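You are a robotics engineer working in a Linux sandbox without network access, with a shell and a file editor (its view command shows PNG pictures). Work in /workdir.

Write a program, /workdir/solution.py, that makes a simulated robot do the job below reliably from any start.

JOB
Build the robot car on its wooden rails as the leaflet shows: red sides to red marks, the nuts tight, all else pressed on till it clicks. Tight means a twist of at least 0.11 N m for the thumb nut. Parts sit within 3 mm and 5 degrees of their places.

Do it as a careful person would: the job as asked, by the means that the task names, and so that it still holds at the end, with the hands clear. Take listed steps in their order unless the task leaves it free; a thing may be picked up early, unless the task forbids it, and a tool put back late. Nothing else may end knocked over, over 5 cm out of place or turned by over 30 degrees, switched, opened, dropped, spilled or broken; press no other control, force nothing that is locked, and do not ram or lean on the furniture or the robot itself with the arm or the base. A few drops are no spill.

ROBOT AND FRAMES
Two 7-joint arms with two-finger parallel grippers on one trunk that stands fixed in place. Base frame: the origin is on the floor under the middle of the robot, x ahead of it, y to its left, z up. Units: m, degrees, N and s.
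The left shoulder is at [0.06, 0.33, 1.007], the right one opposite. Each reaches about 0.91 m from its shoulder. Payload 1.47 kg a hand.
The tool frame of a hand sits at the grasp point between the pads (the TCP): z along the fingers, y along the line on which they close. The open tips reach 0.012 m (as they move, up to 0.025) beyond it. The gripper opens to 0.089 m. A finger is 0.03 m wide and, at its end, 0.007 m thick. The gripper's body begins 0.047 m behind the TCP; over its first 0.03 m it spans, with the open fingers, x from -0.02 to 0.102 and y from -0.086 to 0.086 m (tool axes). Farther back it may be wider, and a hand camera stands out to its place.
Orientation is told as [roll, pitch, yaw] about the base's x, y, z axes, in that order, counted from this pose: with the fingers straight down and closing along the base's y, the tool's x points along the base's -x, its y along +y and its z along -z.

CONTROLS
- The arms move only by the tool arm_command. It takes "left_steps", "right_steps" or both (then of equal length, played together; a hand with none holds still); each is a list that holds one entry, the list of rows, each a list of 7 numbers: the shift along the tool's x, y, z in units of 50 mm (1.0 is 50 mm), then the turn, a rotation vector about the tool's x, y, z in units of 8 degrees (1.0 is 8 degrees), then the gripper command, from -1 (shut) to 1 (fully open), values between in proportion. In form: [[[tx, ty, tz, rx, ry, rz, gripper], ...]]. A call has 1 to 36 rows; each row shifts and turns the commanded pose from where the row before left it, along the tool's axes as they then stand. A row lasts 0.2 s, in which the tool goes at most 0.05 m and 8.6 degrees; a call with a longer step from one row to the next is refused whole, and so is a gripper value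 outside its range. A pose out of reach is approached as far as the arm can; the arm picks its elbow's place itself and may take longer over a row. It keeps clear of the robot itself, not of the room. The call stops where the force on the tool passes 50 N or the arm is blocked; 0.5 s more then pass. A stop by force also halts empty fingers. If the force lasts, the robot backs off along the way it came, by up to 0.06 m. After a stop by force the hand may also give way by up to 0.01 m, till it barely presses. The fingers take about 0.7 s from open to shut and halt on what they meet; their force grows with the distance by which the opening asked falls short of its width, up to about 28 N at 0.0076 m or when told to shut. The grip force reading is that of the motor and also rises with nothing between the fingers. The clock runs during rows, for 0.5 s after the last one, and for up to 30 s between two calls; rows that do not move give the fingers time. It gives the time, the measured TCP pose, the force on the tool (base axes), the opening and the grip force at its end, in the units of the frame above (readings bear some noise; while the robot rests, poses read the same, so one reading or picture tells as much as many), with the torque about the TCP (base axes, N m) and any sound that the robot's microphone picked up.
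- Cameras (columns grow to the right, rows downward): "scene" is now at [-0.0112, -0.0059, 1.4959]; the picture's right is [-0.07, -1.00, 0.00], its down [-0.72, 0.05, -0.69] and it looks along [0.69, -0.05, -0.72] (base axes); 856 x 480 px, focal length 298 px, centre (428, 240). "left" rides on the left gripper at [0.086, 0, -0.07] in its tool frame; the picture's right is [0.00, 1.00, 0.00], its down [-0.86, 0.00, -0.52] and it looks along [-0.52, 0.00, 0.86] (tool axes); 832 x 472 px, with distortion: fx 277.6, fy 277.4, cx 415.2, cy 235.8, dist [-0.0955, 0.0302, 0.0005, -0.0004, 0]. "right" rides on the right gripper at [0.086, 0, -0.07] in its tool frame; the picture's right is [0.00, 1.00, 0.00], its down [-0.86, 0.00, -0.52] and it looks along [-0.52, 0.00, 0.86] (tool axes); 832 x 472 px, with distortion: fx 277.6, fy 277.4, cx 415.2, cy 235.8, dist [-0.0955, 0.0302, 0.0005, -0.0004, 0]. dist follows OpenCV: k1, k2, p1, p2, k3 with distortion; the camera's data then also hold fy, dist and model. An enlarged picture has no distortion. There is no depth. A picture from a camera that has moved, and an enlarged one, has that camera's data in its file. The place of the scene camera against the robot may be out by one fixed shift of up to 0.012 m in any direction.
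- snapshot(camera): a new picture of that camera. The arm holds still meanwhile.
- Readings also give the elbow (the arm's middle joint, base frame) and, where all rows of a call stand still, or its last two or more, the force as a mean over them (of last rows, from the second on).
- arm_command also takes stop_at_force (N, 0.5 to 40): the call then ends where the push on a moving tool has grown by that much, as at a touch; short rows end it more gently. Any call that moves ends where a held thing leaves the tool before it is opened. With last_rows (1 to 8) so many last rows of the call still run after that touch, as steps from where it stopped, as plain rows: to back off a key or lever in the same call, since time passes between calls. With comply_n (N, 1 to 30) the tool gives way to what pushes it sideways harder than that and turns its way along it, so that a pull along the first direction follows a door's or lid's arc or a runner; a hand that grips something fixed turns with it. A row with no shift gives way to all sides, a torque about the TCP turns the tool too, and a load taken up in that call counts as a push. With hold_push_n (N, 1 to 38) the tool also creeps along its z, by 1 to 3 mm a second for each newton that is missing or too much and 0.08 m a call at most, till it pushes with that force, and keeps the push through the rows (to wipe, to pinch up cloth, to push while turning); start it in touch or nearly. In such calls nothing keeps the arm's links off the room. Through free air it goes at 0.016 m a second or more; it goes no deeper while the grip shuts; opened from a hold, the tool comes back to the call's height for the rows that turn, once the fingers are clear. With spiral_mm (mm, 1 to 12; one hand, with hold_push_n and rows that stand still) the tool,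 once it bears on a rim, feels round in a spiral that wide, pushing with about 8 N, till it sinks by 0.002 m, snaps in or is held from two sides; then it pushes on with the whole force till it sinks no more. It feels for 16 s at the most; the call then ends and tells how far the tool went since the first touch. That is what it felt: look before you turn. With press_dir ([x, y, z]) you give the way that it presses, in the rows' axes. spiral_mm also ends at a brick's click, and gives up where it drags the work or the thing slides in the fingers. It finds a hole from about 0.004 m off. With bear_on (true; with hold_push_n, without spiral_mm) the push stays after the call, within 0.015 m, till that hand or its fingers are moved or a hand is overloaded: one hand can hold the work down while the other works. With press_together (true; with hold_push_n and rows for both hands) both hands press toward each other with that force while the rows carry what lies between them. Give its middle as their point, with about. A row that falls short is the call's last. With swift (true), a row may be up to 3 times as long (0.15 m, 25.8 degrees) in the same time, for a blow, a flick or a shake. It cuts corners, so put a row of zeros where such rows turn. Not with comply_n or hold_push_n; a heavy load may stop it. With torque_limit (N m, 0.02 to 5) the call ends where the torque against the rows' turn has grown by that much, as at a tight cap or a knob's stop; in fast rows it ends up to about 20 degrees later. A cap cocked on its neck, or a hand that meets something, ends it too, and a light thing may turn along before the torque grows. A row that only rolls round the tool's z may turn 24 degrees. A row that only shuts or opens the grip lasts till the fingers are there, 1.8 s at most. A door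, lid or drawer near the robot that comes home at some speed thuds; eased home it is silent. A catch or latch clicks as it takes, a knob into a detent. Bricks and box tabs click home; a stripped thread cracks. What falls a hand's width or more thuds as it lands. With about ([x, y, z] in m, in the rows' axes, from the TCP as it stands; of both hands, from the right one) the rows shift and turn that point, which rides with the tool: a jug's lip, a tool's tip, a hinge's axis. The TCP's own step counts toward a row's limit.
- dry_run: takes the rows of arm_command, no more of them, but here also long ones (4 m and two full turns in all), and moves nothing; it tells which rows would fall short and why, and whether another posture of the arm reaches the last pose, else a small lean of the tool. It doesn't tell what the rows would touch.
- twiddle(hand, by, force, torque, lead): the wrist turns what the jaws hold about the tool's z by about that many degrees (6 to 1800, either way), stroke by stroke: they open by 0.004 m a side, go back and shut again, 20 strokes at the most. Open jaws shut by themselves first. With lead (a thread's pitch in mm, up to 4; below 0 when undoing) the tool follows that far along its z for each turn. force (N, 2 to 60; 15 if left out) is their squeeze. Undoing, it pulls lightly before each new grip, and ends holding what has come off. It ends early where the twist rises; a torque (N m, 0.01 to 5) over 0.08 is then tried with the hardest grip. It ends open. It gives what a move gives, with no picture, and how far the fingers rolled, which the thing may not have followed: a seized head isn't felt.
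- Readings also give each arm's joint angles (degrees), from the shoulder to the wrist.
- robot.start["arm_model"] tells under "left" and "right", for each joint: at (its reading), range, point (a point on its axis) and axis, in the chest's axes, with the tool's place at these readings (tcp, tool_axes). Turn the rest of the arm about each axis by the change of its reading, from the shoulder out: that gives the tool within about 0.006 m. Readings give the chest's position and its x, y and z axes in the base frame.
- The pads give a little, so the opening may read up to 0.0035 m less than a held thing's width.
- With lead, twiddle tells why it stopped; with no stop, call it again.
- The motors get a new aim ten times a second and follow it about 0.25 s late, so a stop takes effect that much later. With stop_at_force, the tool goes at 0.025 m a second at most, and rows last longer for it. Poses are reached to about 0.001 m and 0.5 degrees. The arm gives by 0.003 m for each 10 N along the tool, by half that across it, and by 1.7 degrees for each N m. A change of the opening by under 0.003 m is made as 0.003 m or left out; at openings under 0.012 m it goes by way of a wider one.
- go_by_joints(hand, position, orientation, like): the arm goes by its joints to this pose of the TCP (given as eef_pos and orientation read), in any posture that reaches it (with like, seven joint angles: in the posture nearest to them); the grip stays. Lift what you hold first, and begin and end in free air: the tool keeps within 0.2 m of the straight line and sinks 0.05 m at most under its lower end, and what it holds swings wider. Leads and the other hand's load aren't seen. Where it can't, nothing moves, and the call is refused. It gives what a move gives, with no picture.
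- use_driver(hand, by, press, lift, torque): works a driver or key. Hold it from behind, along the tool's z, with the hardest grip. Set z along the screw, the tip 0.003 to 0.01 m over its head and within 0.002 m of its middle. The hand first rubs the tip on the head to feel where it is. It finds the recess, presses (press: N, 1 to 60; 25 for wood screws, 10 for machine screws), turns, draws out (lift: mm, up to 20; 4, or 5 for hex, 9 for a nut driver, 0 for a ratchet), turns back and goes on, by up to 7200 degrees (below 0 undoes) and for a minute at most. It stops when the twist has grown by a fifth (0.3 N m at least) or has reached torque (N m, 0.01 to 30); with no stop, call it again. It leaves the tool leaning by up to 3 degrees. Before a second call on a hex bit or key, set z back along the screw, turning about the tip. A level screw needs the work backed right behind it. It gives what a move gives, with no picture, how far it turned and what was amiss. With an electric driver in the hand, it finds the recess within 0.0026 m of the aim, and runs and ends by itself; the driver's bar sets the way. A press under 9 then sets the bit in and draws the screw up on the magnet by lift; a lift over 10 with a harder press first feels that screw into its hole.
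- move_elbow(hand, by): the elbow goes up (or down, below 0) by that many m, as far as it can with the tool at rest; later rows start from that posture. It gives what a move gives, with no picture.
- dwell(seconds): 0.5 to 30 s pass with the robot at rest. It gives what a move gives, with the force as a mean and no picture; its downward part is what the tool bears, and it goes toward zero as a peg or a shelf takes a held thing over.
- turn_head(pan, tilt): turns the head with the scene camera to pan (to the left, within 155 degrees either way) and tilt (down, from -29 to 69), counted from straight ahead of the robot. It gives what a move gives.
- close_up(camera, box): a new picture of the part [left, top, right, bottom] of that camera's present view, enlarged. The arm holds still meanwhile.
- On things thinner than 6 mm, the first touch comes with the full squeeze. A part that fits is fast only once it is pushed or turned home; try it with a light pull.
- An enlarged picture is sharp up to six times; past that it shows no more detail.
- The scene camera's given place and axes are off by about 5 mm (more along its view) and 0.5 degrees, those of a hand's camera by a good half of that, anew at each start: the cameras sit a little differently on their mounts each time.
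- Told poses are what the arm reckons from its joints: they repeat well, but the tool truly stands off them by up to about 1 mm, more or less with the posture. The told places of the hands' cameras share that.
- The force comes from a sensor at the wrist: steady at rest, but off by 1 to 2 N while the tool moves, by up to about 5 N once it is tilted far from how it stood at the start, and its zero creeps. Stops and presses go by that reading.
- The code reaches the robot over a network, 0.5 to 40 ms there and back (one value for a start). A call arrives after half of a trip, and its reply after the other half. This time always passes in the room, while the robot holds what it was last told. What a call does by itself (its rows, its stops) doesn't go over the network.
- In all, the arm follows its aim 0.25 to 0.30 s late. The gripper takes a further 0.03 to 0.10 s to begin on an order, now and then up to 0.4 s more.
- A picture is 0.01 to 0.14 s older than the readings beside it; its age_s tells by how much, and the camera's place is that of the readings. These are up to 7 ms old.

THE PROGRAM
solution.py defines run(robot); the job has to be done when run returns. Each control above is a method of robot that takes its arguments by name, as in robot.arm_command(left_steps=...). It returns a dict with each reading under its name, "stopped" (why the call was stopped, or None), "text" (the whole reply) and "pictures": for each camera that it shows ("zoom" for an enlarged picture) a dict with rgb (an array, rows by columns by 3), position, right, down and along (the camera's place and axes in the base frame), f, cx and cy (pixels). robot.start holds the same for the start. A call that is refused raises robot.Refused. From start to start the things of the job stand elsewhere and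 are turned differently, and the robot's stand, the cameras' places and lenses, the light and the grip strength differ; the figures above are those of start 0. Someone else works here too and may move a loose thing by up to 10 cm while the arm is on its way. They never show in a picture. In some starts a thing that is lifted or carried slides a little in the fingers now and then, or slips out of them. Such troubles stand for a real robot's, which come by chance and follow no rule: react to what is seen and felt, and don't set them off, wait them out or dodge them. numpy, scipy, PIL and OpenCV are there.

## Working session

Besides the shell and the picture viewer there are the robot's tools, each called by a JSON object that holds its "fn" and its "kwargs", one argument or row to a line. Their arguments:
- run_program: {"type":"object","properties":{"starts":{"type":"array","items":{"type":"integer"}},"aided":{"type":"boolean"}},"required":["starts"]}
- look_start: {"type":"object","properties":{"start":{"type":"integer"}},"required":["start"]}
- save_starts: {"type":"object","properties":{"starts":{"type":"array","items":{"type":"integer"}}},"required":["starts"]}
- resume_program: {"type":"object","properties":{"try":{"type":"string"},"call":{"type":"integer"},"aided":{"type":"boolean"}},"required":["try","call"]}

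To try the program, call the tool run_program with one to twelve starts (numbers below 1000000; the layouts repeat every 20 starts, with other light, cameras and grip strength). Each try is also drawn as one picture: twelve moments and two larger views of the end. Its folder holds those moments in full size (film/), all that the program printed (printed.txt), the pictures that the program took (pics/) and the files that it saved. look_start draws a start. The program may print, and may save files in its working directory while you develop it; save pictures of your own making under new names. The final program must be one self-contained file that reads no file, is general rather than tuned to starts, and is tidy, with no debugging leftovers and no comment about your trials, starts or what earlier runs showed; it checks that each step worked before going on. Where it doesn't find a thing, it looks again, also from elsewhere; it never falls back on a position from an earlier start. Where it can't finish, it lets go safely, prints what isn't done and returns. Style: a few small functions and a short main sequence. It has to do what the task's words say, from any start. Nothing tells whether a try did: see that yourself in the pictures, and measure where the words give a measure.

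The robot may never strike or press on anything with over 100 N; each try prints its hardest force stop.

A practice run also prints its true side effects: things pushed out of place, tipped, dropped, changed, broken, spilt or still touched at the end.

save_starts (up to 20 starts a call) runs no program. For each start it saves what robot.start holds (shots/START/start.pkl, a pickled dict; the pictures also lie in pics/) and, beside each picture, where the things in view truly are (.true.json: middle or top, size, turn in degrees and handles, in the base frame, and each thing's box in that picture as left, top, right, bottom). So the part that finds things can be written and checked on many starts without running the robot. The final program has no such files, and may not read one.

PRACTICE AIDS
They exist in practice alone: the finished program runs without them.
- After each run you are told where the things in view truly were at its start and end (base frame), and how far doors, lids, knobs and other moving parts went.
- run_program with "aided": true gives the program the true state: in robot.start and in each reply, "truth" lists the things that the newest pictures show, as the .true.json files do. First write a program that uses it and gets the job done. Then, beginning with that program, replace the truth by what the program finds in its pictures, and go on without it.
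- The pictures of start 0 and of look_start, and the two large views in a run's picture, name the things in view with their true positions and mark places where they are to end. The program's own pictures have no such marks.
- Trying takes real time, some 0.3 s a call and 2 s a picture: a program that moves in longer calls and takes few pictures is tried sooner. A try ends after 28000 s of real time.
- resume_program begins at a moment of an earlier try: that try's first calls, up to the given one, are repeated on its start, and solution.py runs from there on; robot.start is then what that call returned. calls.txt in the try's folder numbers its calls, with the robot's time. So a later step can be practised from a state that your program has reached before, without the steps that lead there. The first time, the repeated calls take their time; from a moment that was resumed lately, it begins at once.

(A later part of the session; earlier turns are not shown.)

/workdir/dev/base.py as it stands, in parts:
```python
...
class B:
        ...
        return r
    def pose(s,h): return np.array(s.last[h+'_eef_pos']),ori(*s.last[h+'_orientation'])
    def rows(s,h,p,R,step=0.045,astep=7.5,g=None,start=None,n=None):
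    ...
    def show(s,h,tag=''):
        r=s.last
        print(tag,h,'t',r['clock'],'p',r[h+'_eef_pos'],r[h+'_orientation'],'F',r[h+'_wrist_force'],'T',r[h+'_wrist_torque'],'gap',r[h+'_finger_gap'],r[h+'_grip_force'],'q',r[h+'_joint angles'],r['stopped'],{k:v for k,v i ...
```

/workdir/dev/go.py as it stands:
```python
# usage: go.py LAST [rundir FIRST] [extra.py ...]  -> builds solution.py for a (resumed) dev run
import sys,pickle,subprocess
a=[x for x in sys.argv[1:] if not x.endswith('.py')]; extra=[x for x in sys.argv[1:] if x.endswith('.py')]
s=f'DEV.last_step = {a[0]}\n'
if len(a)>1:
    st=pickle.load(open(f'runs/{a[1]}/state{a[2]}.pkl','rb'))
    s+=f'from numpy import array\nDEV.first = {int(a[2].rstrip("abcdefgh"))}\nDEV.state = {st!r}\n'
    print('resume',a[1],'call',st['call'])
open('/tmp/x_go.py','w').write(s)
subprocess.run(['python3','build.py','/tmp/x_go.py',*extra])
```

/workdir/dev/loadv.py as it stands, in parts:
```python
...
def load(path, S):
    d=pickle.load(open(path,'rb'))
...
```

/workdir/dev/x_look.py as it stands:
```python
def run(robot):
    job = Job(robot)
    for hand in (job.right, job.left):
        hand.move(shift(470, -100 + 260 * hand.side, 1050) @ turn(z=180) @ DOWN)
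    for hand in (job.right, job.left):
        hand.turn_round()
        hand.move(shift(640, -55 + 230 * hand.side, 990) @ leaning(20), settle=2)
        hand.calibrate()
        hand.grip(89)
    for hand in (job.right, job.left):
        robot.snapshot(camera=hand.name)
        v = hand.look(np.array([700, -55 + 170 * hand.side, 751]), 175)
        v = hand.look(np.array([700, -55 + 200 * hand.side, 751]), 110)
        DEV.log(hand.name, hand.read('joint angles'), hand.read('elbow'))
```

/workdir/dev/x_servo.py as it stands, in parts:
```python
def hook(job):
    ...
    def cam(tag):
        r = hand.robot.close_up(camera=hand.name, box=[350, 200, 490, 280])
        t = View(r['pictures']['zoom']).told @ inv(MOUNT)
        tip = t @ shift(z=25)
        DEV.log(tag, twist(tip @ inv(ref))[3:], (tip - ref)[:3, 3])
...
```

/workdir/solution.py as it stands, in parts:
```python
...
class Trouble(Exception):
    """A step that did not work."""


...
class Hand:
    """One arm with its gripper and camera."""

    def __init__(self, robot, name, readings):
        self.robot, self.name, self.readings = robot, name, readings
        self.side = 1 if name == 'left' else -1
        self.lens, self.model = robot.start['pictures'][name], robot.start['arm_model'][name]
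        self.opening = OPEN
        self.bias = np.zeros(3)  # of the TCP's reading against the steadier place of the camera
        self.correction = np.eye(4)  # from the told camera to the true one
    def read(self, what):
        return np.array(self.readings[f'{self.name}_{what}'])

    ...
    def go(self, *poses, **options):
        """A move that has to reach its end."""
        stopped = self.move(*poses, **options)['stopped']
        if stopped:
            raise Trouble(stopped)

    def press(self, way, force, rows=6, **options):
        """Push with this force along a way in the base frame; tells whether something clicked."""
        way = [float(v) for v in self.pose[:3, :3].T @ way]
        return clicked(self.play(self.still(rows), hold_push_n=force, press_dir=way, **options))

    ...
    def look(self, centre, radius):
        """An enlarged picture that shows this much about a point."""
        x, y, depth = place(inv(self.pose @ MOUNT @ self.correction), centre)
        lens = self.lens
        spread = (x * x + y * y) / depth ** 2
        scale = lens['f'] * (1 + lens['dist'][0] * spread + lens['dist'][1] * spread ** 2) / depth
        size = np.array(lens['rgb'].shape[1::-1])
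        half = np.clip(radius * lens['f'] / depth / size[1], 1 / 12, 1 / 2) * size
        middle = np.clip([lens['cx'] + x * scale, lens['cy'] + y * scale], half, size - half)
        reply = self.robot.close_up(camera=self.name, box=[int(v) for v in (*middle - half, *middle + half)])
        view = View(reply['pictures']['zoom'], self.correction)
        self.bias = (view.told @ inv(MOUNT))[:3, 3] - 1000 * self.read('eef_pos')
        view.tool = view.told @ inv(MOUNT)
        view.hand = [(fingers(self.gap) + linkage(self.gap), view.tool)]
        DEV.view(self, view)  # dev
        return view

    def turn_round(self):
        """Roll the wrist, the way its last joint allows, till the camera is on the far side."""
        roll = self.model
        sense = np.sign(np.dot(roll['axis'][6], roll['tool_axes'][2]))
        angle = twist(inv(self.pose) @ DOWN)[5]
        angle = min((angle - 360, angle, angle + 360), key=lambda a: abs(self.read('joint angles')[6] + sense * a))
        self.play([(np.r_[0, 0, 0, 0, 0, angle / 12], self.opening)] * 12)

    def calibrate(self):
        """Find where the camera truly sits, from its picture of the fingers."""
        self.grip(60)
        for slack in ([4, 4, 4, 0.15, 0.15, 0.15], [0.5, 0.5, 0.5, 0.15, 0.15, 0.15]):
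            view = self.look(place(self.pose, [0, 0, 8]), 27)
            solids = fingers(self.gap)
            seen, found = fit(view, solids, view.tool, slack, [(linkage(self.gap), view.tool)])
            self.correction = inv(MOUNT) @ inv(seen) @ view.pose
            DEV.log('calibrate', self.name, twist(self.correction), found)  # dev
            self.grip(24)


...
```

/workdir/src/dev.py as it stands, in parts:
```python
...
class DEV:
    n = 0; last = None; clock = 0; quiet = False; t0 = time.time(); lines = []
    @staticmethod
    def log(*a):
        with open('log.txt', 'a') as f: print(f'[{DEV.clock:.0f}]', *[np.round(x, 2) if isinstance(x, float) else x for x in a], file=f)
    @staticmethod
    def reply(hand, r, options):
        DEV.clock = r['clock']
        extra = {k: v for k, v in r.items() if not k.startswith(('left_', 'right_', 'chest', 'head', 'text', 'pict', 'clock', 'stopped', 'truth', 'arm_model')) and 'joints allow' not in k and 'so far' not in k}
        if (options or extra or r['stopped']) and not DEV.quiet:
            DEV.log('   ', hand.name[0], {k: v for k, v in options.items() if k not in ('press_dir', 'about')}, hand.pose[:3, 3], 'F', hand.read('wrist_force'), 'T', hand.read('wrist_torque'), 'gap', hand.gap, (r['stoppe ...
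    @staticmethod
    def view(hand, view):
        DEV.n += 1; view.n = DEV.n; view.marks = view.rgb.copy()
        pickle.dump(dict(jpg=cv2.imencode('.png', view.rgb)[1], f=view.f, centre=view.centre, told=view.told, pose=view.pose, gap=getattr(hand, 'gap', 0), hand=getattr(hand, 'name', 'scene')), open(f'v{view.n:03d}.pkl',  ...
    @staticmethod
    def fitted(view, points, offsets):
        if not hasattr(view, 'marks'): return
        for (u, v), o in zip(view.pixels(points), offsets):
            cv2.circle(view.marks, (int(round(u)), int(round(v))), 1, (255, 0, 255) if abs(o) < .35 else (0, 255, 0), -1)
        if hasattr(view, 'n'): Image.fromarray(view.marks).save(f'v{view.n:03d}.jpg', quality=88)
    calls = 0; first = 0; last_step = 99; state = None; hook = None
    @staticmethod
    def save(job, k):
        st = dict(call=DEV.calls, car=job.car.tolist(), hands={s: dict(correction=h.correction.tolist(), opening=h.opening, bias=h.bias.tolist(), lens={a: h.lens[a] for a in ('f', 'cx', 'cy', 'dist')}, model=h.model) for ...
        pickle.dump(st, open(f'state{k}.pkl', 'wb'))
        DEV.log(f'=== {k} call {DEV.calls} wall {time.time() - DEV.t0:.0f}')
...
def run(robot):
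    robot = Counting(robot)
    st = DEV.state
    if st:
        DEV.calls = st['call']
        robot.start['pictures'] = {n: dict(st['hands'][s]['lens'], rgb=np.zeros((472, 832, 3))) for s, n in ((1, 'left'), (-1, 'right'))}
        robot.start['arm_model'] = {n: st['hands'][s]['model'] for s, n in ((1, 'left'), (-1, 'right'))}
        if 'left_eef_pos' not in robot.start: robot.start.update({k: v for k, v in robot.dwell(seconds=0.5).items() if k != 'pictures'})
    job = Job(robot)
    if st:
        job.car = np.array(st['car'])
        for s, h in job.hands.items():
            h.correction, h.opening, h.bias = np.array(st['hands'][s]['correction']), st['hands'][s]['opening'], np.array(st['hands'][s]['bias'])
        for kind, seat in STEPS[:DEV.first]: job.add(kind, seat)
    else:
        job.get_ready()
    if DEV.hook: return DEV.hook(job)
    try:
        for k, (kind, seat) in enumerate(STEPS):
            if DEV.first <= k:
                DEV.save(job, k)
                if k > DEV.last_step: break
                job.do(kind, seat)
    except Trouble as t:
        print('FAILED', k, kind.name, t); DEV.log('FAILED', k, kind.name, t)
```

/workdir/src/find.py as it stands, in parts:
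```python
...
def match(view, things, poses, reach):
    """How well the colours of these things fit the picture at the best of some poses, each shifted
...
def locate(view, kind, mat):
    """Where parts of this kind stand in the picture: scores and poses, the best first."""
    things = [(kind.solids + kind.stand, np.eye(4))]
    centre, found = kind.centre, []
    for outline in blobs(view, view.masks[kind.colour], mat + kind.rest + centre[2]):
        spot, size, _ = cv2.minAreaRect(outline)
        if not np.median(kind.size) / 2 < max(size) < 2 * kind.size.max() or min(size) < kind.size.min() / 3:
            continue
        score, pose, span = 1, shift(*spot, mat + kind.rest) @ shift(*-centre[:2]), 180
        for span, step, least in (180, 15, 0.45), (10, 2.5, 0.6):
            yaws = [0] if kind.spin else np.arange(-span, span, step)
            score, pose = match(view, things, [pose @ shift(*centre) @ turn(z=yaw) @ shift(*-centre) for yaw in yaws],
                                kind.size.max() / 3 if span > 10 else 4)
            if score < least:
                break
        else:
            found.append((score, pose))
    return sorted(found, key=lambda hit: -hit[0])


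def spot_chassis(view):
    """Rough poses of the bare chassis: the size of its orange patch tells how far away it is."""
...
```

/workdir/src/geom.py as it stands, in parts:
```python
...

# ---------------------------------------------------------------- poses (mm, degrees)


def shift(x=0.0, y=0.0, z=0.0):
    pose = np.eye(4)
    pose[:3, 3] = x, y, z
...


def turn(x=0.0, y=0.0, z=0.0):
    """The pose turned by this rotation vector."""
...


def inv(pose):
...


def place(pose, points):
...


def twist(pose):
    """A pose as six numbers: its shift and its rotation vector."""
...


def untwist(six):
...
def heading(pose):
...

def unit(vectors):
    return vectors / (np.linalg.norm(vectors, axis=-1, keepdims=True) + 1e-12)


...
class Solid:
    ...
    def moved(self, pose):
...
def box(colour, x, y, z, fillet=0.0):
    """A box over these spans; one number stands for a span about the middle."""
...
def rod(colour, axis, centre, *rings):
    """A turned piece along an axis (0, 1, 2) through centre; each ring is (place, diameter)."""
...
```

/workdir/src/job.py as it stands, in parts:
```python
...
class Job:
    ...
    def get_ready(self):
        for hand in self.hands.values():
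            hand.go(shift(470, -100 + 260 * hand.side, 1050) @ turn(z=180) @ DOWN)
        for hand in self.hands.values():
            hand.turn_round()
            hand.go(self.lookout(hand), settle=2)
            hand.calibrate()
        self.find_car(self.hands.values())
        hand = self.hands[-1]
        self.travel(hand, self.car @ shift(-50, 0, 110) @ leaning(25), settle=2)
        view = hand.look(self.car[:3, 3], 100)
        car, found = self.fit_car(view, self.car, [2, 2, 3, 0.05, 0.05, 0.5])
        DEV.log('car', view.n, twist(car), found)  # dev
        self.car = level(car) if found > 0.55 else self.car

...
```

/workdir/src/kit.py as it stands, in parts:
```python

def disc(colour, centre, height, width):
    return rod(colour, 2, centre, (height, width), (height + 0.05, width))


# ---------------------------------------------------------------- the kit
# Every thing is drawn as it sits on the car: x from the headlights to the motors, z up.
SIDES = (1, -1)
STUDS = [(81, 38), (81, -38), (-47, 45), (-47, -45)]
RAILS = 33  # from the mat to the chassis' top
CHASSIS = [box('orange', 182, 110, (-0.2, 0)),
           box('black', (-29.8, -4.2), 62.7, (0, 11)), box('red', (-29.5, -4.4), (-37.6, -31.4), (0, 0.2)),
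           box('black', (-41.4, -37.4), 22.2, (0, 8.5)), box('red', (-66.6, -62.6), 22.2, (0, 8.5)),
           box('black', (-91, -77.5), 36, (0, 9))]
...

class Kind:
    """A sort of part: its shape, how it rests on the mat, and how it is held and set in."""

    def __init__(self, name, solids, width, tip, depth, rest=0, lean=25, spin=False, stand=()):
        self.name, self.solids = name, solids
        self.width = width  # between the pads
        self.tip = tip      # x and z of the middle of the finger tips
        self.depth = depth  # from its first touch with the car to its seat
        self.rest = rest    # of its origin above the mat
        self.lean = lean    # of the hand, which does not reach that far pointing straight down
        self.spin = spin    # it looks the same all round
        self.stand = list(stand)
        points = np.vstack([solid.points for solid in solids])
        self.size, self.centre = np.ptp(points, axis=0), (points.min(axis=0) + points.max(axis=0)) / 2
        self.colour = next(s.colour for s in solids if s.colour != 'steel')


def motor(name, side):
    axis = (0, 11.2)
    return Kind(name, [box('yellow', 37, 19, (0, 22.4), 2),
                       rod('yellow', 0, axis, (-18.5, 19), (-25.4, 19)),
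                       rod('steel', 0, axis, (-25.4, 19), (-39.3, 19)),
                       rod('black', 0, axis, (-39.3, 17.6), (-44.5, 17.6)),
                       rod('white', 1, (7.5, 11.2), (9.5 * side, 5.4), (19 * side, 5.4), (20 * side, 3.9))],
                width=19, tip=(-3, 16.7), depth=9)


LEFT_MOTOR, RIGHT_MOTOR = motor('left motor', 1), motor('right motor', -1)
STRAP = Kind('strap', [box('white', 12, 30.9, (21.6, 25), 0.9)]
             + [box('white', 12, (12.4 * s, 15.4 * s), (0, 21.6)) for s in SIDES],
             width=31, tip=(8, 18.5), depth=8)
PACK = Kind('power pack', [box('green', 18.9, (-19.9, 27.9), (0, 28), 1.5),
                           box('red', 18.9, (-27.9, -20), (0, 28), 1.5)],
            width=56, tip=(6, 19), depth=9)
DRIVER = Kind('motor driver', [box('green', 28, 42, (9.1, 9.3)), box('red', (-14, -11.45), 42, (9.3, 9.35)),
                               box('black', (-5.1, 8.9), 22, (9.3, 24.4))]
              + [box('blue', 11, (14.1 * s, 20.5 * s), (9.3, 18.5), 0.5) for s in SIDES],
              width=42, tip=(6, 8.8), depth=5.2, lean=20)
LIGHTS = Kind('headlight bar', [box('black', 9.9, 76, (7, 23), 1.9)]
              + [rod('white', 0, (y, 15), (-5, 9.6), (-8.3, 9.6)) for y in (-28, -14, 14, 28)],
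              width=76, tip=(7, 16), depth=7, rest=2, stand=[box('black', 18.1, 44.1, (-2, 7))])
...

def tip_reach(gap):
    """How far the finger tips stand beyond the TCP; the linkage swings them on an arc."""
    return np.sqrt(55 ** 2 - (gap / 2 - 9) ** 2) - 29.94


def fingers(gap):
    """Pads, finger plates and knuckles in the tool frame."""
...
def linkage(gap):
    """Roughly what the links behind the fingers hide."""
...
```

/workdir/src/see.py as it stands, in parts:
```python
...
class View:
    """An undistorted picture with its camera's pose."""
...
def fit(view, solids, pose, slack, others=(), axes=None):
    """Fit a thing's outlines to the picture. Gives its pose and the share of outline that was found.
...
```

```bash
cd /workdir; cat > src/hand.py <<'E'


# ---------------------------------------------------------------- the hands

MOUNT = shift(86, 0, -70) @ turn(-24.4, -24.41, 87.55)  # a hand's camera in its tool frame, as told
DOWN = np.diag([1.0, -1.0, -1.0, 1.0])  # fingers down, the camera on the side away from the robot
OPEN = 89


class Trouble(Exception):
    """A step that did not work."""


def clicked(reply):
    return any(sound in str(reply.get('heard')) for sound in ('snap', 'click'))


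def fell_short(reply):
    return any('out of reach' in key for key in reply)


def leaning(lean, yaw=0.0):
    return turn(z=yaw) @ turn(y=-lean) @ DOWN


class Hand:
    """One arm with its gripper and camera."""

    def __init__(self, robot, name, readings):
        self.robot, self.name, self.readings = robot, name, readings
        self.side = 1 if name == 'left' else -1
        self.lens, self.model = robot.start['pictures'][name], robot.start['arm_model'][name]
        self.opening = OPEN
        self.correction = np.eye(4)  # from the told camera to the true one
        self.bias = np.zeros(3)  # of the TCP's reading against the steadier place of the camera
        self.aim, self.looks = self.pose, 0  # the commanded pose, and how many pictures bear it out

    def read(self, what):
        return np.array(self.readings[f'{self.name}_{what}'])

    @property
    def pose(self):
        pose = shift(*1000 * self.read('eef_pos') + self.bias)
        pose[:3, :3] = (Rotation.from_euler('xyz', self.read('orientation'), degrees=True).as_matrix()
                        @ np.diag([-1, 1, -1]))
        return pose

    @property
    def gap(self):
        return 1000 * float(self.read('finger_gap'))

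    def rows(self, poses, openings=None):
        """The rows that lead from the commanded pose through these poses."""
        steps = [twist(inv(a) @ b) for a, b in zip([self.aim, *poses], poses)]
        return [[*map(float, six[:3] / 50), *map(float, six[3:] / 8), float(2 * opening / OPEN - 1)]
                for six, opening in zip(steps, openings or itertools.repeat(self.opening))]

    def play(self, poses, openings=None, **options):
        """Run through the poses, a row each, and keep track of the commanded pose."""
        for first in range(0, len(poses), 36):
            way = [self.aim, *poses[first:first + 36]]
            rows = self.rows(way[1:], openings and openings[first:])
            reply = self.robot.arm_command(**{self.name + '_steps': [rows]}, **options)
            self.readings.update(reply)
            DEV.reply(self, reply, options)  # dev
            self.aim = way[-1]
            if 'lies on the row' in str(reply['stopped']):
                fine = [a @ untwist(k / 20 * twist(inv(a) @ b)) for a, b in zip(way, way[1:]) for k in range(21)]
                self.aim = min(fine, key=lambda pose: np.linalg.norm(twist(inv(pose) @ self.pose)))
            elif reply['stopped'] or fell_short(reply) or 'hold_push_n' in options:
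                self.aim, self.looks = self.pose, 0
            if reply['stopped'] or fell_short(reply):
                break
        return reply

    def way(self, poses, stride=45.0, swing=7.5):
        """Even steps along the straight lines through these poses."""
        way = []
        for start, end in zip([self.aim, *poses], poses):
            six = twist(inv(start) @ end)
            count = int(np.ceil(max(np.linalg.norm(six[:3]) / stride, np.linalg.norm(six[3:]) / swing)))
            way += [start @ untwist(six * (k + 1) / count) for k in range(count)]
        return way

    def move(self, *poses, stride=45.0, settle=0, **options):
        if np.linalg.norm((poses[-1] - self.aim)[:3, 3]) > 100:
            self.looks = 0
        return self.play(self.way(poses, stride) + [poses[-1]] * settle or [self.aim], **options)

    def go(self, *poses, **options):
        """A move that has to reach its end."""
        reply = self.move(*poses, **options)
        if reply['stopped'] or fell_short(reply):
            raise Trouble(reply['stopped'] or f'the {self.name} arm does not reach that far')

    def press(self, way, force, rows=6, **options):
        """Push with this force along a way in the base frame; tells whether something clicked."""
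        way = [float(v) for v in self.aim[:3, :3].T @ unit(np.array(way, float))]
        return clicked(self.play([self.aim] * rows, hold_push_n=force, press_dir=way, **options))

    def grip(self, opening):
        self.opening = min(opening, OPEN)
        self.play([self.aim] * 2)

    def look(self, centre, radius):
        """An enlarged picture that shows this much about a point."""
        x, y, depth = place(inv(self.aim @ MOUNT @ self.correction), centre)
        lens, spread = self.lens, (x * x + y * y) / depth ** 2
        scale = lens['f'] * (1 + lens['dist'][0] * spread + lens['dist'][1] * spread ** 2) / depth
        size = np.array(lens['rgb'].shape[1::-1])
        half = np.clip(radius * lens['f'] / depth / size[1], 1 / 12, 1 / 2) * size
        middle = np.clip([lens['cx'] + x * scale, lens['cy'] + y * scale], half, size - half)
        reply = self.robot.close_up(camera=self.name, box=[int(v) for v in (*middle - half, *middle + half)])
        view = View(reply['pictures']['zoom'], self.correction)
        view.tool = view.told @ inv(MOUNT)
        view.hand = [(fingers(self.gap) + linkage(self.gap), view.tool)]
        self.looks += 1
        DEV.drift = twist(inv(self.aim) @ view.tool)  # dev
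        self.bias += (view.tool - self.pose)[:3, 3] / min(self.looks, 3)
        self.aim = self.aim @ untwist(twist(inv(self.aim) @ view.tool) / min(self.looks, 3))
        DEV.view(self, view)  # dev
        return view

    def turn_round(self):
        """Roll the wrist, the way its last joint allows, till the camera is on the far side."""
        sense = np.sign(np.dot(self.model['axis'][6], self.model['tool_axes'][2]))
        angle, joint = twist(inv(self.aim) @ DOWN)[5], self.read('joint angles')[6]
        angle = min((angle - 360, angle, angle + 360), key=lambda a: abs(joint + sense * a))
        self.play([self.aim @ turn(z=angle * k / 12) for k in range(1, 13)])

    def calibrate(self):
        """Find where the camera truly sits, from its picture of the fingers."""
        for opening, slack in (60, 4), (24, 0.5):
            self.grip(opening)
            view = self.look(place(self.aim, [0, 0, 8]), 27)
            seen, found = fit(view, fingers(self.gap), view.tool, [slack] * 3 + [0.15] * 3,
                              [(linkage(self.gap), view.tool)])
            self.correction = inv(MOUNT) @ inv(seen) @ view.pose
            DEV.log('calibrate', self.name, twist(self.correction), found)  # dev
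E
grep -n "told = \|self.told" src/see.py; python3 - <<'E'
import json
d=json.load(open('/workdir/runs/008_start1/pics/027_zoom.json')); print(d)
d=json.load(open('/workdir/runs/008_start1/pics/026_left.json')); print(d)
E
```

```text
14:        self.told = shift(*1000 * np.asarray(picture['position']))
16:        self.told[:3, :3] = Rotation.from_matrix(axes).as_matrix()
17:        self.pose = self.told @ correction
{'position': [0.6966, 0.175, 1.0854], 'right': [0.0003, -1.0, -0.0044], 'down': [-0.9811, -0.0011, 0.1932], 'along': [-0.1932, 0.0043, -0.9811], 'f': 402.1, 'cx': 331.6, 'cy': 329.7, 'age_s': 0.032}
{'position': [0.6966, 0.175, 1.0854], 'right': [0.0003, -1.0, -0.0044], 'down': [-0.9811, -0.0011, 0.1932], 'along': [-0.1932, 0.0043, -0.9811], 'f': 277.6, 'cx': 415.2, 'cy': 235.8, 'fy': 277.4, 'dist': [-0.0955, 0.0302, 0.0005, -0.0004, 0], 'model': 'radial', 'age_s': 0.035}
```

```bash
cd /workdir; python3 - <<'E'
k=open('src/kit.py').read()
a=k.index("class Kind:"); b=k.index("def tip_reach")
new='''class Kind:
    """A sort of part: its shape, how it rests on the mat, and how it is held and set in."""

    def __init__(self, name, solids, width, tips, depth, rest=0, stand=(), alike=360, back=UP, clicks=True):
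        self.name, self.solids = name, solids
        self.width = width  # between the pads
        self.grasp = tips @ shift(z=-tip_reach(width))  # the tool's pose in the part's frame
        self.depth = depth  # from its first touch with the car to its seat
        self.rest, self.stand = rest, list(stand)  # its origin's height over the mat, and what it stands in
        self.alike = alike  # it is the same again after this turn about z
        self.back = np.array(back)  # the side from which it goes on
        self.clicks = clicks
        points = np.vstack([solid.points for solid in solids])
        self.size, self.centre = np.ptp(points, axis=0), (points.min(axis=0) + points.max(axis=0)) / 2
        self.colour = next(solid.colour for solid in solids if solid.colour != 'steel')


def tips_at(x, z, lean=25):
    """The middle of the finger tips. The hand leans, for it does not reach the car pointing down."""
    return shift(x, 0, z) @ leaning(lean)


def motor(name, side):
    axis = (0, 11.2)
    return Kind(name, [box('yellow', 37, 19, (0, 22.4), 2),
                       rod('yellow', 0, axis, (-18.5, 19), (-25.4, 19)),
                       rod('steel', 0, axis, (-25.4, 19), (-39.3, 19)),
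                       rod('black', 0, axis, (-39.3, 17.6), (-44.5, 17.6)),
                       rod('white', 1, (7.5, 11.2), (9.5 * side, 5.4), (19 * side, 5.4), (20 * side, 3.9))],
                19, tips_at(-3, 16.7), depth=9, clicks=False)


def wheel(name, side):
    tyre = (-13, 50.2), (-11.1, 57.8), (-6.8, 62.1), (6.8, 62.1), (11.1, 57.8), (13, 50.2)
    return Kind(name, [rod('black', 1, (0, 0), *tyre), rod('yellow', 1, (0, 0), (-13.6 * side, 12), (-25 * side, 12))]
                + [rod('spokes', 1, (0, 0), (13 * s, 48), (13.6 * s, 48)) for s in SIDES],
                62, shift(y=5 * side) @ turn(y=-25) @ leaning(0, 90 * side) @ shift(z=7),
                depth=9.5, rest=31, back=(0, side, 0))


LEFT_MOTOR, RIGHT_MOTOR = motor('left motor', 1), motor('right motor', -1)
LEFT_WHEEL, RIGHT_WHEEL = wheel('left wheel', 1), wheel('right wheel', -1)
STRAP = Kind('strap', [box('white', 12, 30.9, (21.6, 25), 0.9)]
             + [box('white', 12, (12.4 * s, 15.4 * s), (0, 21.6)) for s in SIDES],
             31, tips_at(8, 18.5), depth=8, alike=180)
PACK = Kind('power pack', [box('green', 18.9, (-19.9, 27.9), (0, 28), 1.5),
                           box('red', 18.9, (-27.9, -20), (0, 28), 1.5)],
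            56, tips_at(6, 19), depth=9)
DRIVER = Kind('motor driver', [box('green', 28, 42, (9.1, 9.3)), box('red', (-14, -11.45), 42, (9.3, 9.35)),
                               box('black', (-5.1, 8.9), 22, (9.3, 24.4))]
              + [box('blue', 11, (14.1 * s, 20.5 * s), (9.3, 18.5), 0.5) for s in SIDES],
              42, tips_at(6, 8.8, 20), depth=5.2)
LIGHTS = Kind('headlight bar', [box('black', 9.9, 76, (7, 23), 1.9)]
              + [rod('white', 0, (y, 15), (-5, 9.6), (-8.3, 9.6)) for y in (-28, -14, 14, 28)],
              76, tips_at(7, 16), depth=7, rest=2, stand=[box('black', 18.1, 44.1, (-2, 7))])
SPACER = Kind('spacer', [rod('steel', 2, (0, 0), (0, 12), (35.7, 12)),
                         rod('white', 2, (0, 0), (35.7, 11.8), (36, 11.2)), disc('hole', (0, 0), 36, 4.6)],
              12, tips_at(8, 31, 30), depth=50, alike=0, clicks=False)
DECK = Kind('upper deck', [box('blue', 148, 108, (2.5, 3)), box('black', (-39.8, 11.8), 30.6, (3, 15)),
                           box('black', (41.5, 54.5), 13, (3, 14))]
            + [disc('hole', (x - 17, y), 3, 4.45) for x, y in STUDS],
            30.6, tips_at(4, 10.8), depth=14, rest=12, clicks=False)
NUT = Kind('thumb nut', [rod('steel', 2, (0, 0), (0, 18), (11.7, 18)), disc('brass', (0, 0), 11.7, 18),
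                         disc('hole', (0, 0), 11.8, 4.65)],
           18.5, tips_at(10, 10.2, 32), depth=11, alike=0, clicks=False)
RECEIVER = Kind('receiver', [box('grey', 44.9, 24, (0, 21), 2.1), box('white', 34, 16, (21, 21.05))],
                24, tips_at(6, 18), depth=10, alike=180)
ANTENNA = Kind('antenna', [rod('black', 2, (0, 0), (0, 11), (15.5, 11), (19, 8.5)),
                           rod('black', 2, (0, 0), (19, 8.5), (64, 7)),
                           rod('red', 2, (0, 0), (63.8, 7.3), (68.2, 7.3)),
                           rod('black', 2, (0, 0), (68.2, 7), (71.5, 7), (74.8, 4.1))],
               8, tips_at(7, 27, 28), depth=8, rest=11, stand=[box('black', 24, 24, (-11, 0))], alike=0)
'''
rest=k[b:]
head=k[:a]
# gripper model goes before the kit
hd=head.index("def disc(")
kit_at=head.index("# ---------------------------------------------------------------- the kit")
k=head[:kit_at]+rest.rstrip()+"\n\n\n"+head[kit_at:]+new
open('src/kit.py','w').write(k)
g=open('src/geom.py').read()
g=g.replace('''def unit(''','''def leaning(lean, yaw=0.0):
    """Fingers down and leaning ahead, with the hand's camera on the side away from the robot."""
    return turn(z=yaw) @ turn(y=-lean) @ turn(x=180)


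def lifted(pose, height):
    return shift(z=height) @ pose


def at_height(pose, height):
    return lifted(pose, height - pose[2, 3])


def level(pose):
    return shift(*pose[:3, 3]) @ turn(z=heading(pose))


def unit(''').replace('''(mm, degrees)

''','''(mm, degrees)

UP = np.array([0, 0, 1.0])

''')
open('src/geom.py','w').write(g)
h=open('src/hand.py').read()
h=h.replace('''def leaning(lean, yaw=0.0):
    return turn(z=yaw) @ turn(y=-lean) @ DOWN


''','').replace("DOWN = np.diag([1.0, -1.0, -1.0, 1.0])  # fingers down, the camera on the side away from the robot\n","").replace("@ DOWN)","@ leaning(0))")
open('src/hand.py','w').write(h)
f=open('src/find.py').read()
f=f.replace("yaws = [0] if kind.spin else np.arange(-span, span, step)","yaws = np.arange(-min(span, kind.alike / 2), min(span, kind.alike / 2) + 1, step)")
f=f.replace("        score, pose, span = 1, shift(*spot, mat + kind.rest) @ shift(*-centre[:2]), 180\n","        pose = shift(*spot, mat + kind.rest) @ shift(*-centre[:2])\n")
open('src/find.py','w').write(f)
E
cat > src/job.py <<'E'


# ---------------------------------------------------------------- the job

CLEAR = 95  # above the mat, a part passes over everything
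DECK_SEAT = shift(17, 0, 36)
STEPS = ([(LEFT_MOTOR, shift(49.6, 35, 0)), (RIGHT_MOTOR, shift(49.6, -35, 0))]
         + [(STRAP, shift(39.1, 35 * s, 1)) for s in SIDES]
         + [(PACK, shift(-17, 0, 2)), (DRIVER, shift(-52, 0, 3.3)), (LIGHTS, shift(-84.2, 0, 2))]
         + [(SPACER, shift(x, y, 0)) for x, y in STUDS] + [(DECK, DECK_SEAT)]
         + [(NUT, shift(x, y, 39)) for x, y in STUDS]
         + [(RECEIVER, DECK_SEAT @ shift(-14, 0, 5)), (ANTENNA, DECK_SEAT @ shift(48, 0, 5))]
         + [(LEFT_WHEEL, shift(57.1, 70.5, 11.2)), (RIGHT_WHEEL, shift(57.1, -70.5, 11.2))])


class Job:
    def __init__(self, robot):
        readings = dict(robot.start)
        self.hands = {1: Hand(robot, 'left', readings), -1: Hand(robot, 'right', readings)}
        self.car = None
        self.frame = list(CHASSIS)  # the solids by which the car is measured
        self.built = []  # the other solids on it

    @property
    def mat(self):
        return self.car[2, 3] - RAILS

    def add(self, kind, seat):
        (self.frame if kind is DECK else self.built).extend(solid.moved(seat) for solid in kind.solids)

    # ---- getting about

    def travel(self, hand, pose, **options):
        """Go to a pose by way of a height that clears everything."""
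        height = max(self.mat + CLEAR + 25, pose[2, 3])
        hand.go(at_height(hand.aim, max(height, hand.aim[2, 3])), at_height(pose, height), pose, **options)

    def lookout(self, hand, aside=(0, 0)):
        x, y, z = self.car[:3, 3] if self.car is not None else (700, 0, 790)
        return shift(x - 75 + aside[0], y + (250 + aside[1]) * hand.side, z + 205) @ leaning(20)

    def park(self, hand, aside=(0, 0)):
        pose = self.lookout(hand, aside)
        if np.linalg.norm(twist(inv(pose) @ hand.aim)) > 10:
            hand.go(at_height(hand.aim, max(hand.aim[2, 3], pose[2, 3] - 70)), pose, settle=1)

    def survey(self, hand, aside=(0, 0)):
        """A picture of this hand's side of the mat."""
        self.park(hand, aside)
        return hand.look(hand.aim[:3, 3] + [60, -70 * hand.side, -240], 185)

    def get_ready(self):
        for hand in self.hands.values():
            hand.go(shift(470, -100 + 260 * hand.side, 1050) @ leaning(0, 180))
        for hand in self.hands.values():
            hand.turn_round()
            self.park(hand)
            hand.calibrate()
            hand.grip(OPEN)
        self.find_car(self.hands.values())
        hand = self.hands[-1]
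        self.travel(hand, self.car @ shift(-50, 0, 110) @ leaning(25), settle=2)
        view = hand.look(self.car[:3, 3], 100)
        car, found = self.fit_car(view, self.car, [2, 2, 3, 0.05, 0.05, 0.5])
        DEV.log('car', view.n, twist(car), found)  # dev
        self.car = level(car) if found > 0.55 else self.car

    # ---- finding things

    def fit_car(self, view, car, slack, others=(), axes=np.eye(4)):
        return fit(view, self.frame, level(car), slack, [*view.hand, (self.built, car), *others], car @ axes)

    def find_car(self, hands):
        for aside, hand in itertools.product([(0, 0), (0, -80), (-60, 40), (60, -40)], hands):
            view, things = self.survey(hand, aside), [(self.frame + self.built, np.eye(4))]
            if self.car is None:
                score, car = match(view, things, list(spot_chassis(view)) or [np.eye(4)], 10)
            else:
                score, car = match(view, things, [self.car @ turn(z=yaw) for yaw in range(-24, 25, 6)], 120)
                score, car = match(view, things, [car @ turn(z=yaw) for yaw in range(-4, 5, 2)], 15)
            car, found = self.fit_car(view, car, [3, 3, 8 if self.car is None else 0.3, 0.05, 0.05, 1.5])
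            DEV.log('car', view.n, hand.name, score, twist(car), found)  # dev
            if score > 0.4 and found > 0.6:
                self.car = level(car)
                return
        raise Trouble('the car is not to be seen')

    def candidates(self, kind, side):
        """Likely places of such a part, from ever new viewpoints."""
        for aside in (0, 0), (50, -30), (-50, 60):
            hits = []
            for hand in self.hands.values():
                for score, pose in locate(self.survey(hand, aside), kind, self.mat):
                    x, y, _ = place(inv(self.car), pose[:3, 3])
                    if score > 0.7 and y * hand.side > 0 and (abs(x) > 95 or abs(y) > 90):
                        hits.append((score + 0.05 * (hand.side == side), hand, pose))
            hits = sorted(hits, key=lambda hit: -hit[0])[:3]
            DEV.log('find', kind.name, *[f'{s:.2f}({p[0, 3]:.0f},{p[1, 3]:.0f},{heading(p):.0f})' for s, _, p in hits])  # dev
            yield from (hit[1:] for hit in hits)

    def close_look(self, hand, kind, pose, slack):
        """Measure a loose part from over it; gives its pose, or None if it isn't there."""
        view = hand.look(place(pose, kind.centre), kind.size.max() / 2 + 14)
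        seen, found = fit(view, kind.solids + kind.stand, pose,
                          [slack, slack, 0.7, 0.1, 0.1, slack if kind.alike else 0.01], view.hand)
        DEV.log(' look', view.n, twist(seen), found)  # dev
        return level(seen) if found > 0.75 else None

    def find(self, kind, side):
        """Bring a hand over such a part; gives the hand and the part's pose."""
        for hand, pose in self.candidates(kind, side):
            if abs(heading(pose)) > 60:
                continue
            hand.opening = min(kind.width + 30, OPEN)
            self.travel(hand, lifted(pose @ kind.grasp, 70), settle=2)
            pose = self.close_look(hand, kind, pose, 3)
            if pose is not None:
                return hand, pose
            self.park(hand)
        raise Trouble(f'no {kind.name} is to be seen')

    # ---- handling

    def pick(self, hand, kind, pose):
        """Take the part; gives its pose in the hand."""
        hand.opening = min(kind.width + 16, OPEN)
        hand.go(lifted(pose @ kind.grasp, 24), stride=15, settle=2)
        pose = self.close_look(hand, kind, pose, 1)
        if pose is None:
            raise Trouble(f'the {kind.name} has moved')
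        hand.go(lifted(pose @ kind.grasp, 20), pose @ kind.grasp, stride=5, settle=1, stop_at_force=8)
        hand.grip(max(0, kind.width - 12))
        DEV.log('  gripped', hand.gap, hand.read('grip_force'), hand.read('wrist_force'), (hand.pose - hand.aim)[:3, 3])  # dev
        if abs(hand.gap - kind.width) > 3.5:
            raise Trouble(f'the {kind.name} is not in the fingers')
        hand.go(lifted(hand.aim, 16), stride=5)
        return inv(kind.grasp)

    def sight(self, hand, kind, held, seat, slack):
        """Measure the held part and the car in one picture. Gives the part's pose in the hand
        and whether the car was seen."""
        view = hand.look(place(hand.aim @ held, kind.centre), max(40, kind.size[0] / 2 + 10))
        pads = view.tool @ shift(z=tip_reach(kind.width) - 5)
        pose, found = fit(view, kind.solids, view.tool @ held, np.array([0.7, 0.25, 0.7, 0.3, 1.5, 0.4]) * slack,
                          view.hand + [(self.frame + self.built, self.car)], pads)
        car, seen = self.fit_car(view, self.car, [slack, slack, 0.7, 0.1, 0.1, 0.3], [(kind.solids, pose)], seat)
        DEV.log('  sight', view.n, 'slid', twist(inv(held) @ inv(view.tool) @ pose), found, 'car', twist(car), seen, 'off', twist(inv(car @ seat) @ pose))  # dev
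        if found < 0.6:
            raise Trouble(f'the {kind.name} is not seen in the fingers')
        if seen > 0.55:
            self.car = car
        return inv(view.tool) @ pose, seen > 0.55

    def goal(self, kind, held, seat, short=0.0, aside=(0, 0)):
        """The hand's pose that holds the part so far short of its seat."""
        across = np.eye(3)[abs(kind.back) < 0.5]
        return self.car @ seat @ shift(*kind.back * short + aside @ across) @ inv(held)

    def line_up(self, hand, kind, held, seat):
        """Bring the held part just before its first touch with the car; gives its pose in the hand."""
        for _ in range(3):
            near = self.goal(kind, held, seat, kind.depth + 3)
            rise = max(self.mat + CLEAR - (near @ held)[2, 3] - kind.centre[2] + kind.size[2] / 2, 8)
            self.travel(hand, lifted(near, rise), stride=30, settle=2)
            held, seen = self.sight(hand, kind, held, seat, 2)
            if seen:
                near = self.goal(kind, held, seat, kind.depth + 3)
                hand.go(lifted(near, rise), near, stride=10, settle=2)
                held, seen = self.sight(hand, kind, held, seat, 1)
            if seen:
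                return held
            self.park(hand)
            self.find_car([self.hands[-hand.side]])
        raise Trouble('the car is not seen under the hand')

    def enter(self, hand, kind, held, seat):
        """Start the part in its place. Where it lands on the rim, look and aim anew."""
        for aside in (0, 0), (0, 0), (-0.4, 0), (0, 0.4), (0.4, 0), (0, -0.4), (-0.5, -0.5), (0.5, 0.5):
            hand.go(self.goal(kind, held, seat, kind.depth + 2, aside), stride=3)
            end = self.goal(kind, held, seat, kind.depth - 4, aside)
            reply = hand.move(end, stride=0.8, settle=1, stop_at_force=2.5)
            if reply['stopped'] and kind.clicks:
                hand.press(-self.car[:3, :3] @ kind.back, 9, rows=4)
            short = twist(inv(self.car @ seat) @ hand.pose @ held)[:3]
            DEV.log('  short', short, aside)  # dev
            if short @ kind.back < kind.depth - 2.2:
                return held
            hand.go(shift(*kind.back * 2.5) @ hand.aim, settle=2)
            held, _ = self.sight(hand, kind, held, seat, 1)
        raise Trouble(f'the {kind.name} does not go in')

    def set_in(self, hand, kind, held, seat):
        way = -self.car[:3, :3] @ kind.back
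        if kind.clicks:
            for force in 14, 22, 30, 36:
                click = hand.press(way, force, **DEV.press)
                DEV.log('  short', twist(inv(self.car @ seat) @ hand.pose @ held))  # dev
                if click:
                    break
        else:
            left = twist(inv(self.car @ seat) @ hand.aim @ held)[2]
            hand.move(lifted(hand.aim, -left + 2), stride=4, stop_at_force=6)
            hand.move(lifted(hand.aim, -3.5), stride=1, stop_at_force=4)
            DEV.log('  short', twist(inv(self.car @ seat) @ hand.pose @ held))  # dev

    def let_go(self, hand, kind):
        hand.grip(kind.width + 7)
        hand.go(lifted(hand.aim, 45), stride=12, settle=2)

    def check(self, hand, kind, seat):
        view = hand.look(place(self.car @ seat, kind.centre), max(45, kind.size[0] / 2 + 10))
        car, seen = self.fit_car(view, self.car, [1, 1, 0.7, 0.1, 0.1, 0.3], [(kind.solids, self.car @ seat)], seat)
        pose, found = fit(view, kind.solids, car @ seat, [0.7, 0.7, 1.5, 1, 1, 1], view.hand + [(self.frame + self.built, car)])
        DEV.log('  check', view.n, twist(inv(car @ seat) @ pose), found, 'car', twist(car), seen)  # dev

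    def do(self, kind, seat):
        for attempt in range(4):
            try:
                hand, pose = self.find(kind, np.sign(seat[1, 3]))
                held = self.pick(hand, kind, pose)
                held = self.line_up(hand, kind, held, seat)
                held = self.enter(hand, kind, held, seat)
                self.set_in(hand, kind, held, seat)
                self.let_go(hand, kind)
                self.check(hand, kind, seat)
                return self.add(kind, seat)
            except Trouble as trouble:
                DEV.log('TROUBLE', kind.name, trouble)  # dev
                if 'left the tool' in str(trouble):
                    hand.grip(OPEN); hand.play([hand.aim] * 3); hand.look(hand.aim[:3, 3] - [0, 0, 150], 110)
                    self.find_car(self.hands.values())
                    return
                if any(hand.read('grip_force') > 8 for hand in self.hands.values()):
                    raise
                self.find_car(self.hands.values())
        raise Trouble('too many attempts')


def run(robot):
    job = Job(robot)
    job.get_ready()
    for kind, seat in STEPS:
        job.do(kind, seat)
E
python3 - <<'E'
d=open('/workdir/src/dev.py').read()
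d=d.replace("calls = 0; first = 0;","press = {}; calls = 0; first = 0;")
d=d.replace("bias=h.bias.tolist(),","bias=h.bias.tolist(), aim=h.aim.tolist(),")
d=d.replace("np.array(st['hands'][s]['bias'])\n","np.array(st['hands'][s]['bias'])\n            h.aim = np.array(st['hands'][s].get('aim', h.pose))\n")
d=d.replace("if (options or extra or r['stopped']) and not DEV.quiet:","if ('hold_push_n' in options or 'torque_limit' in options or extra or r['stopped']) and not DEV.quiet:").replace("(r['stopped'] or '')[:150]","(r['stopped'] or '')[8:75]")
open('/workdir/src/dev.py','w').write(d)
E
python3 dev/go.py 11
```

```text
(no output)
```

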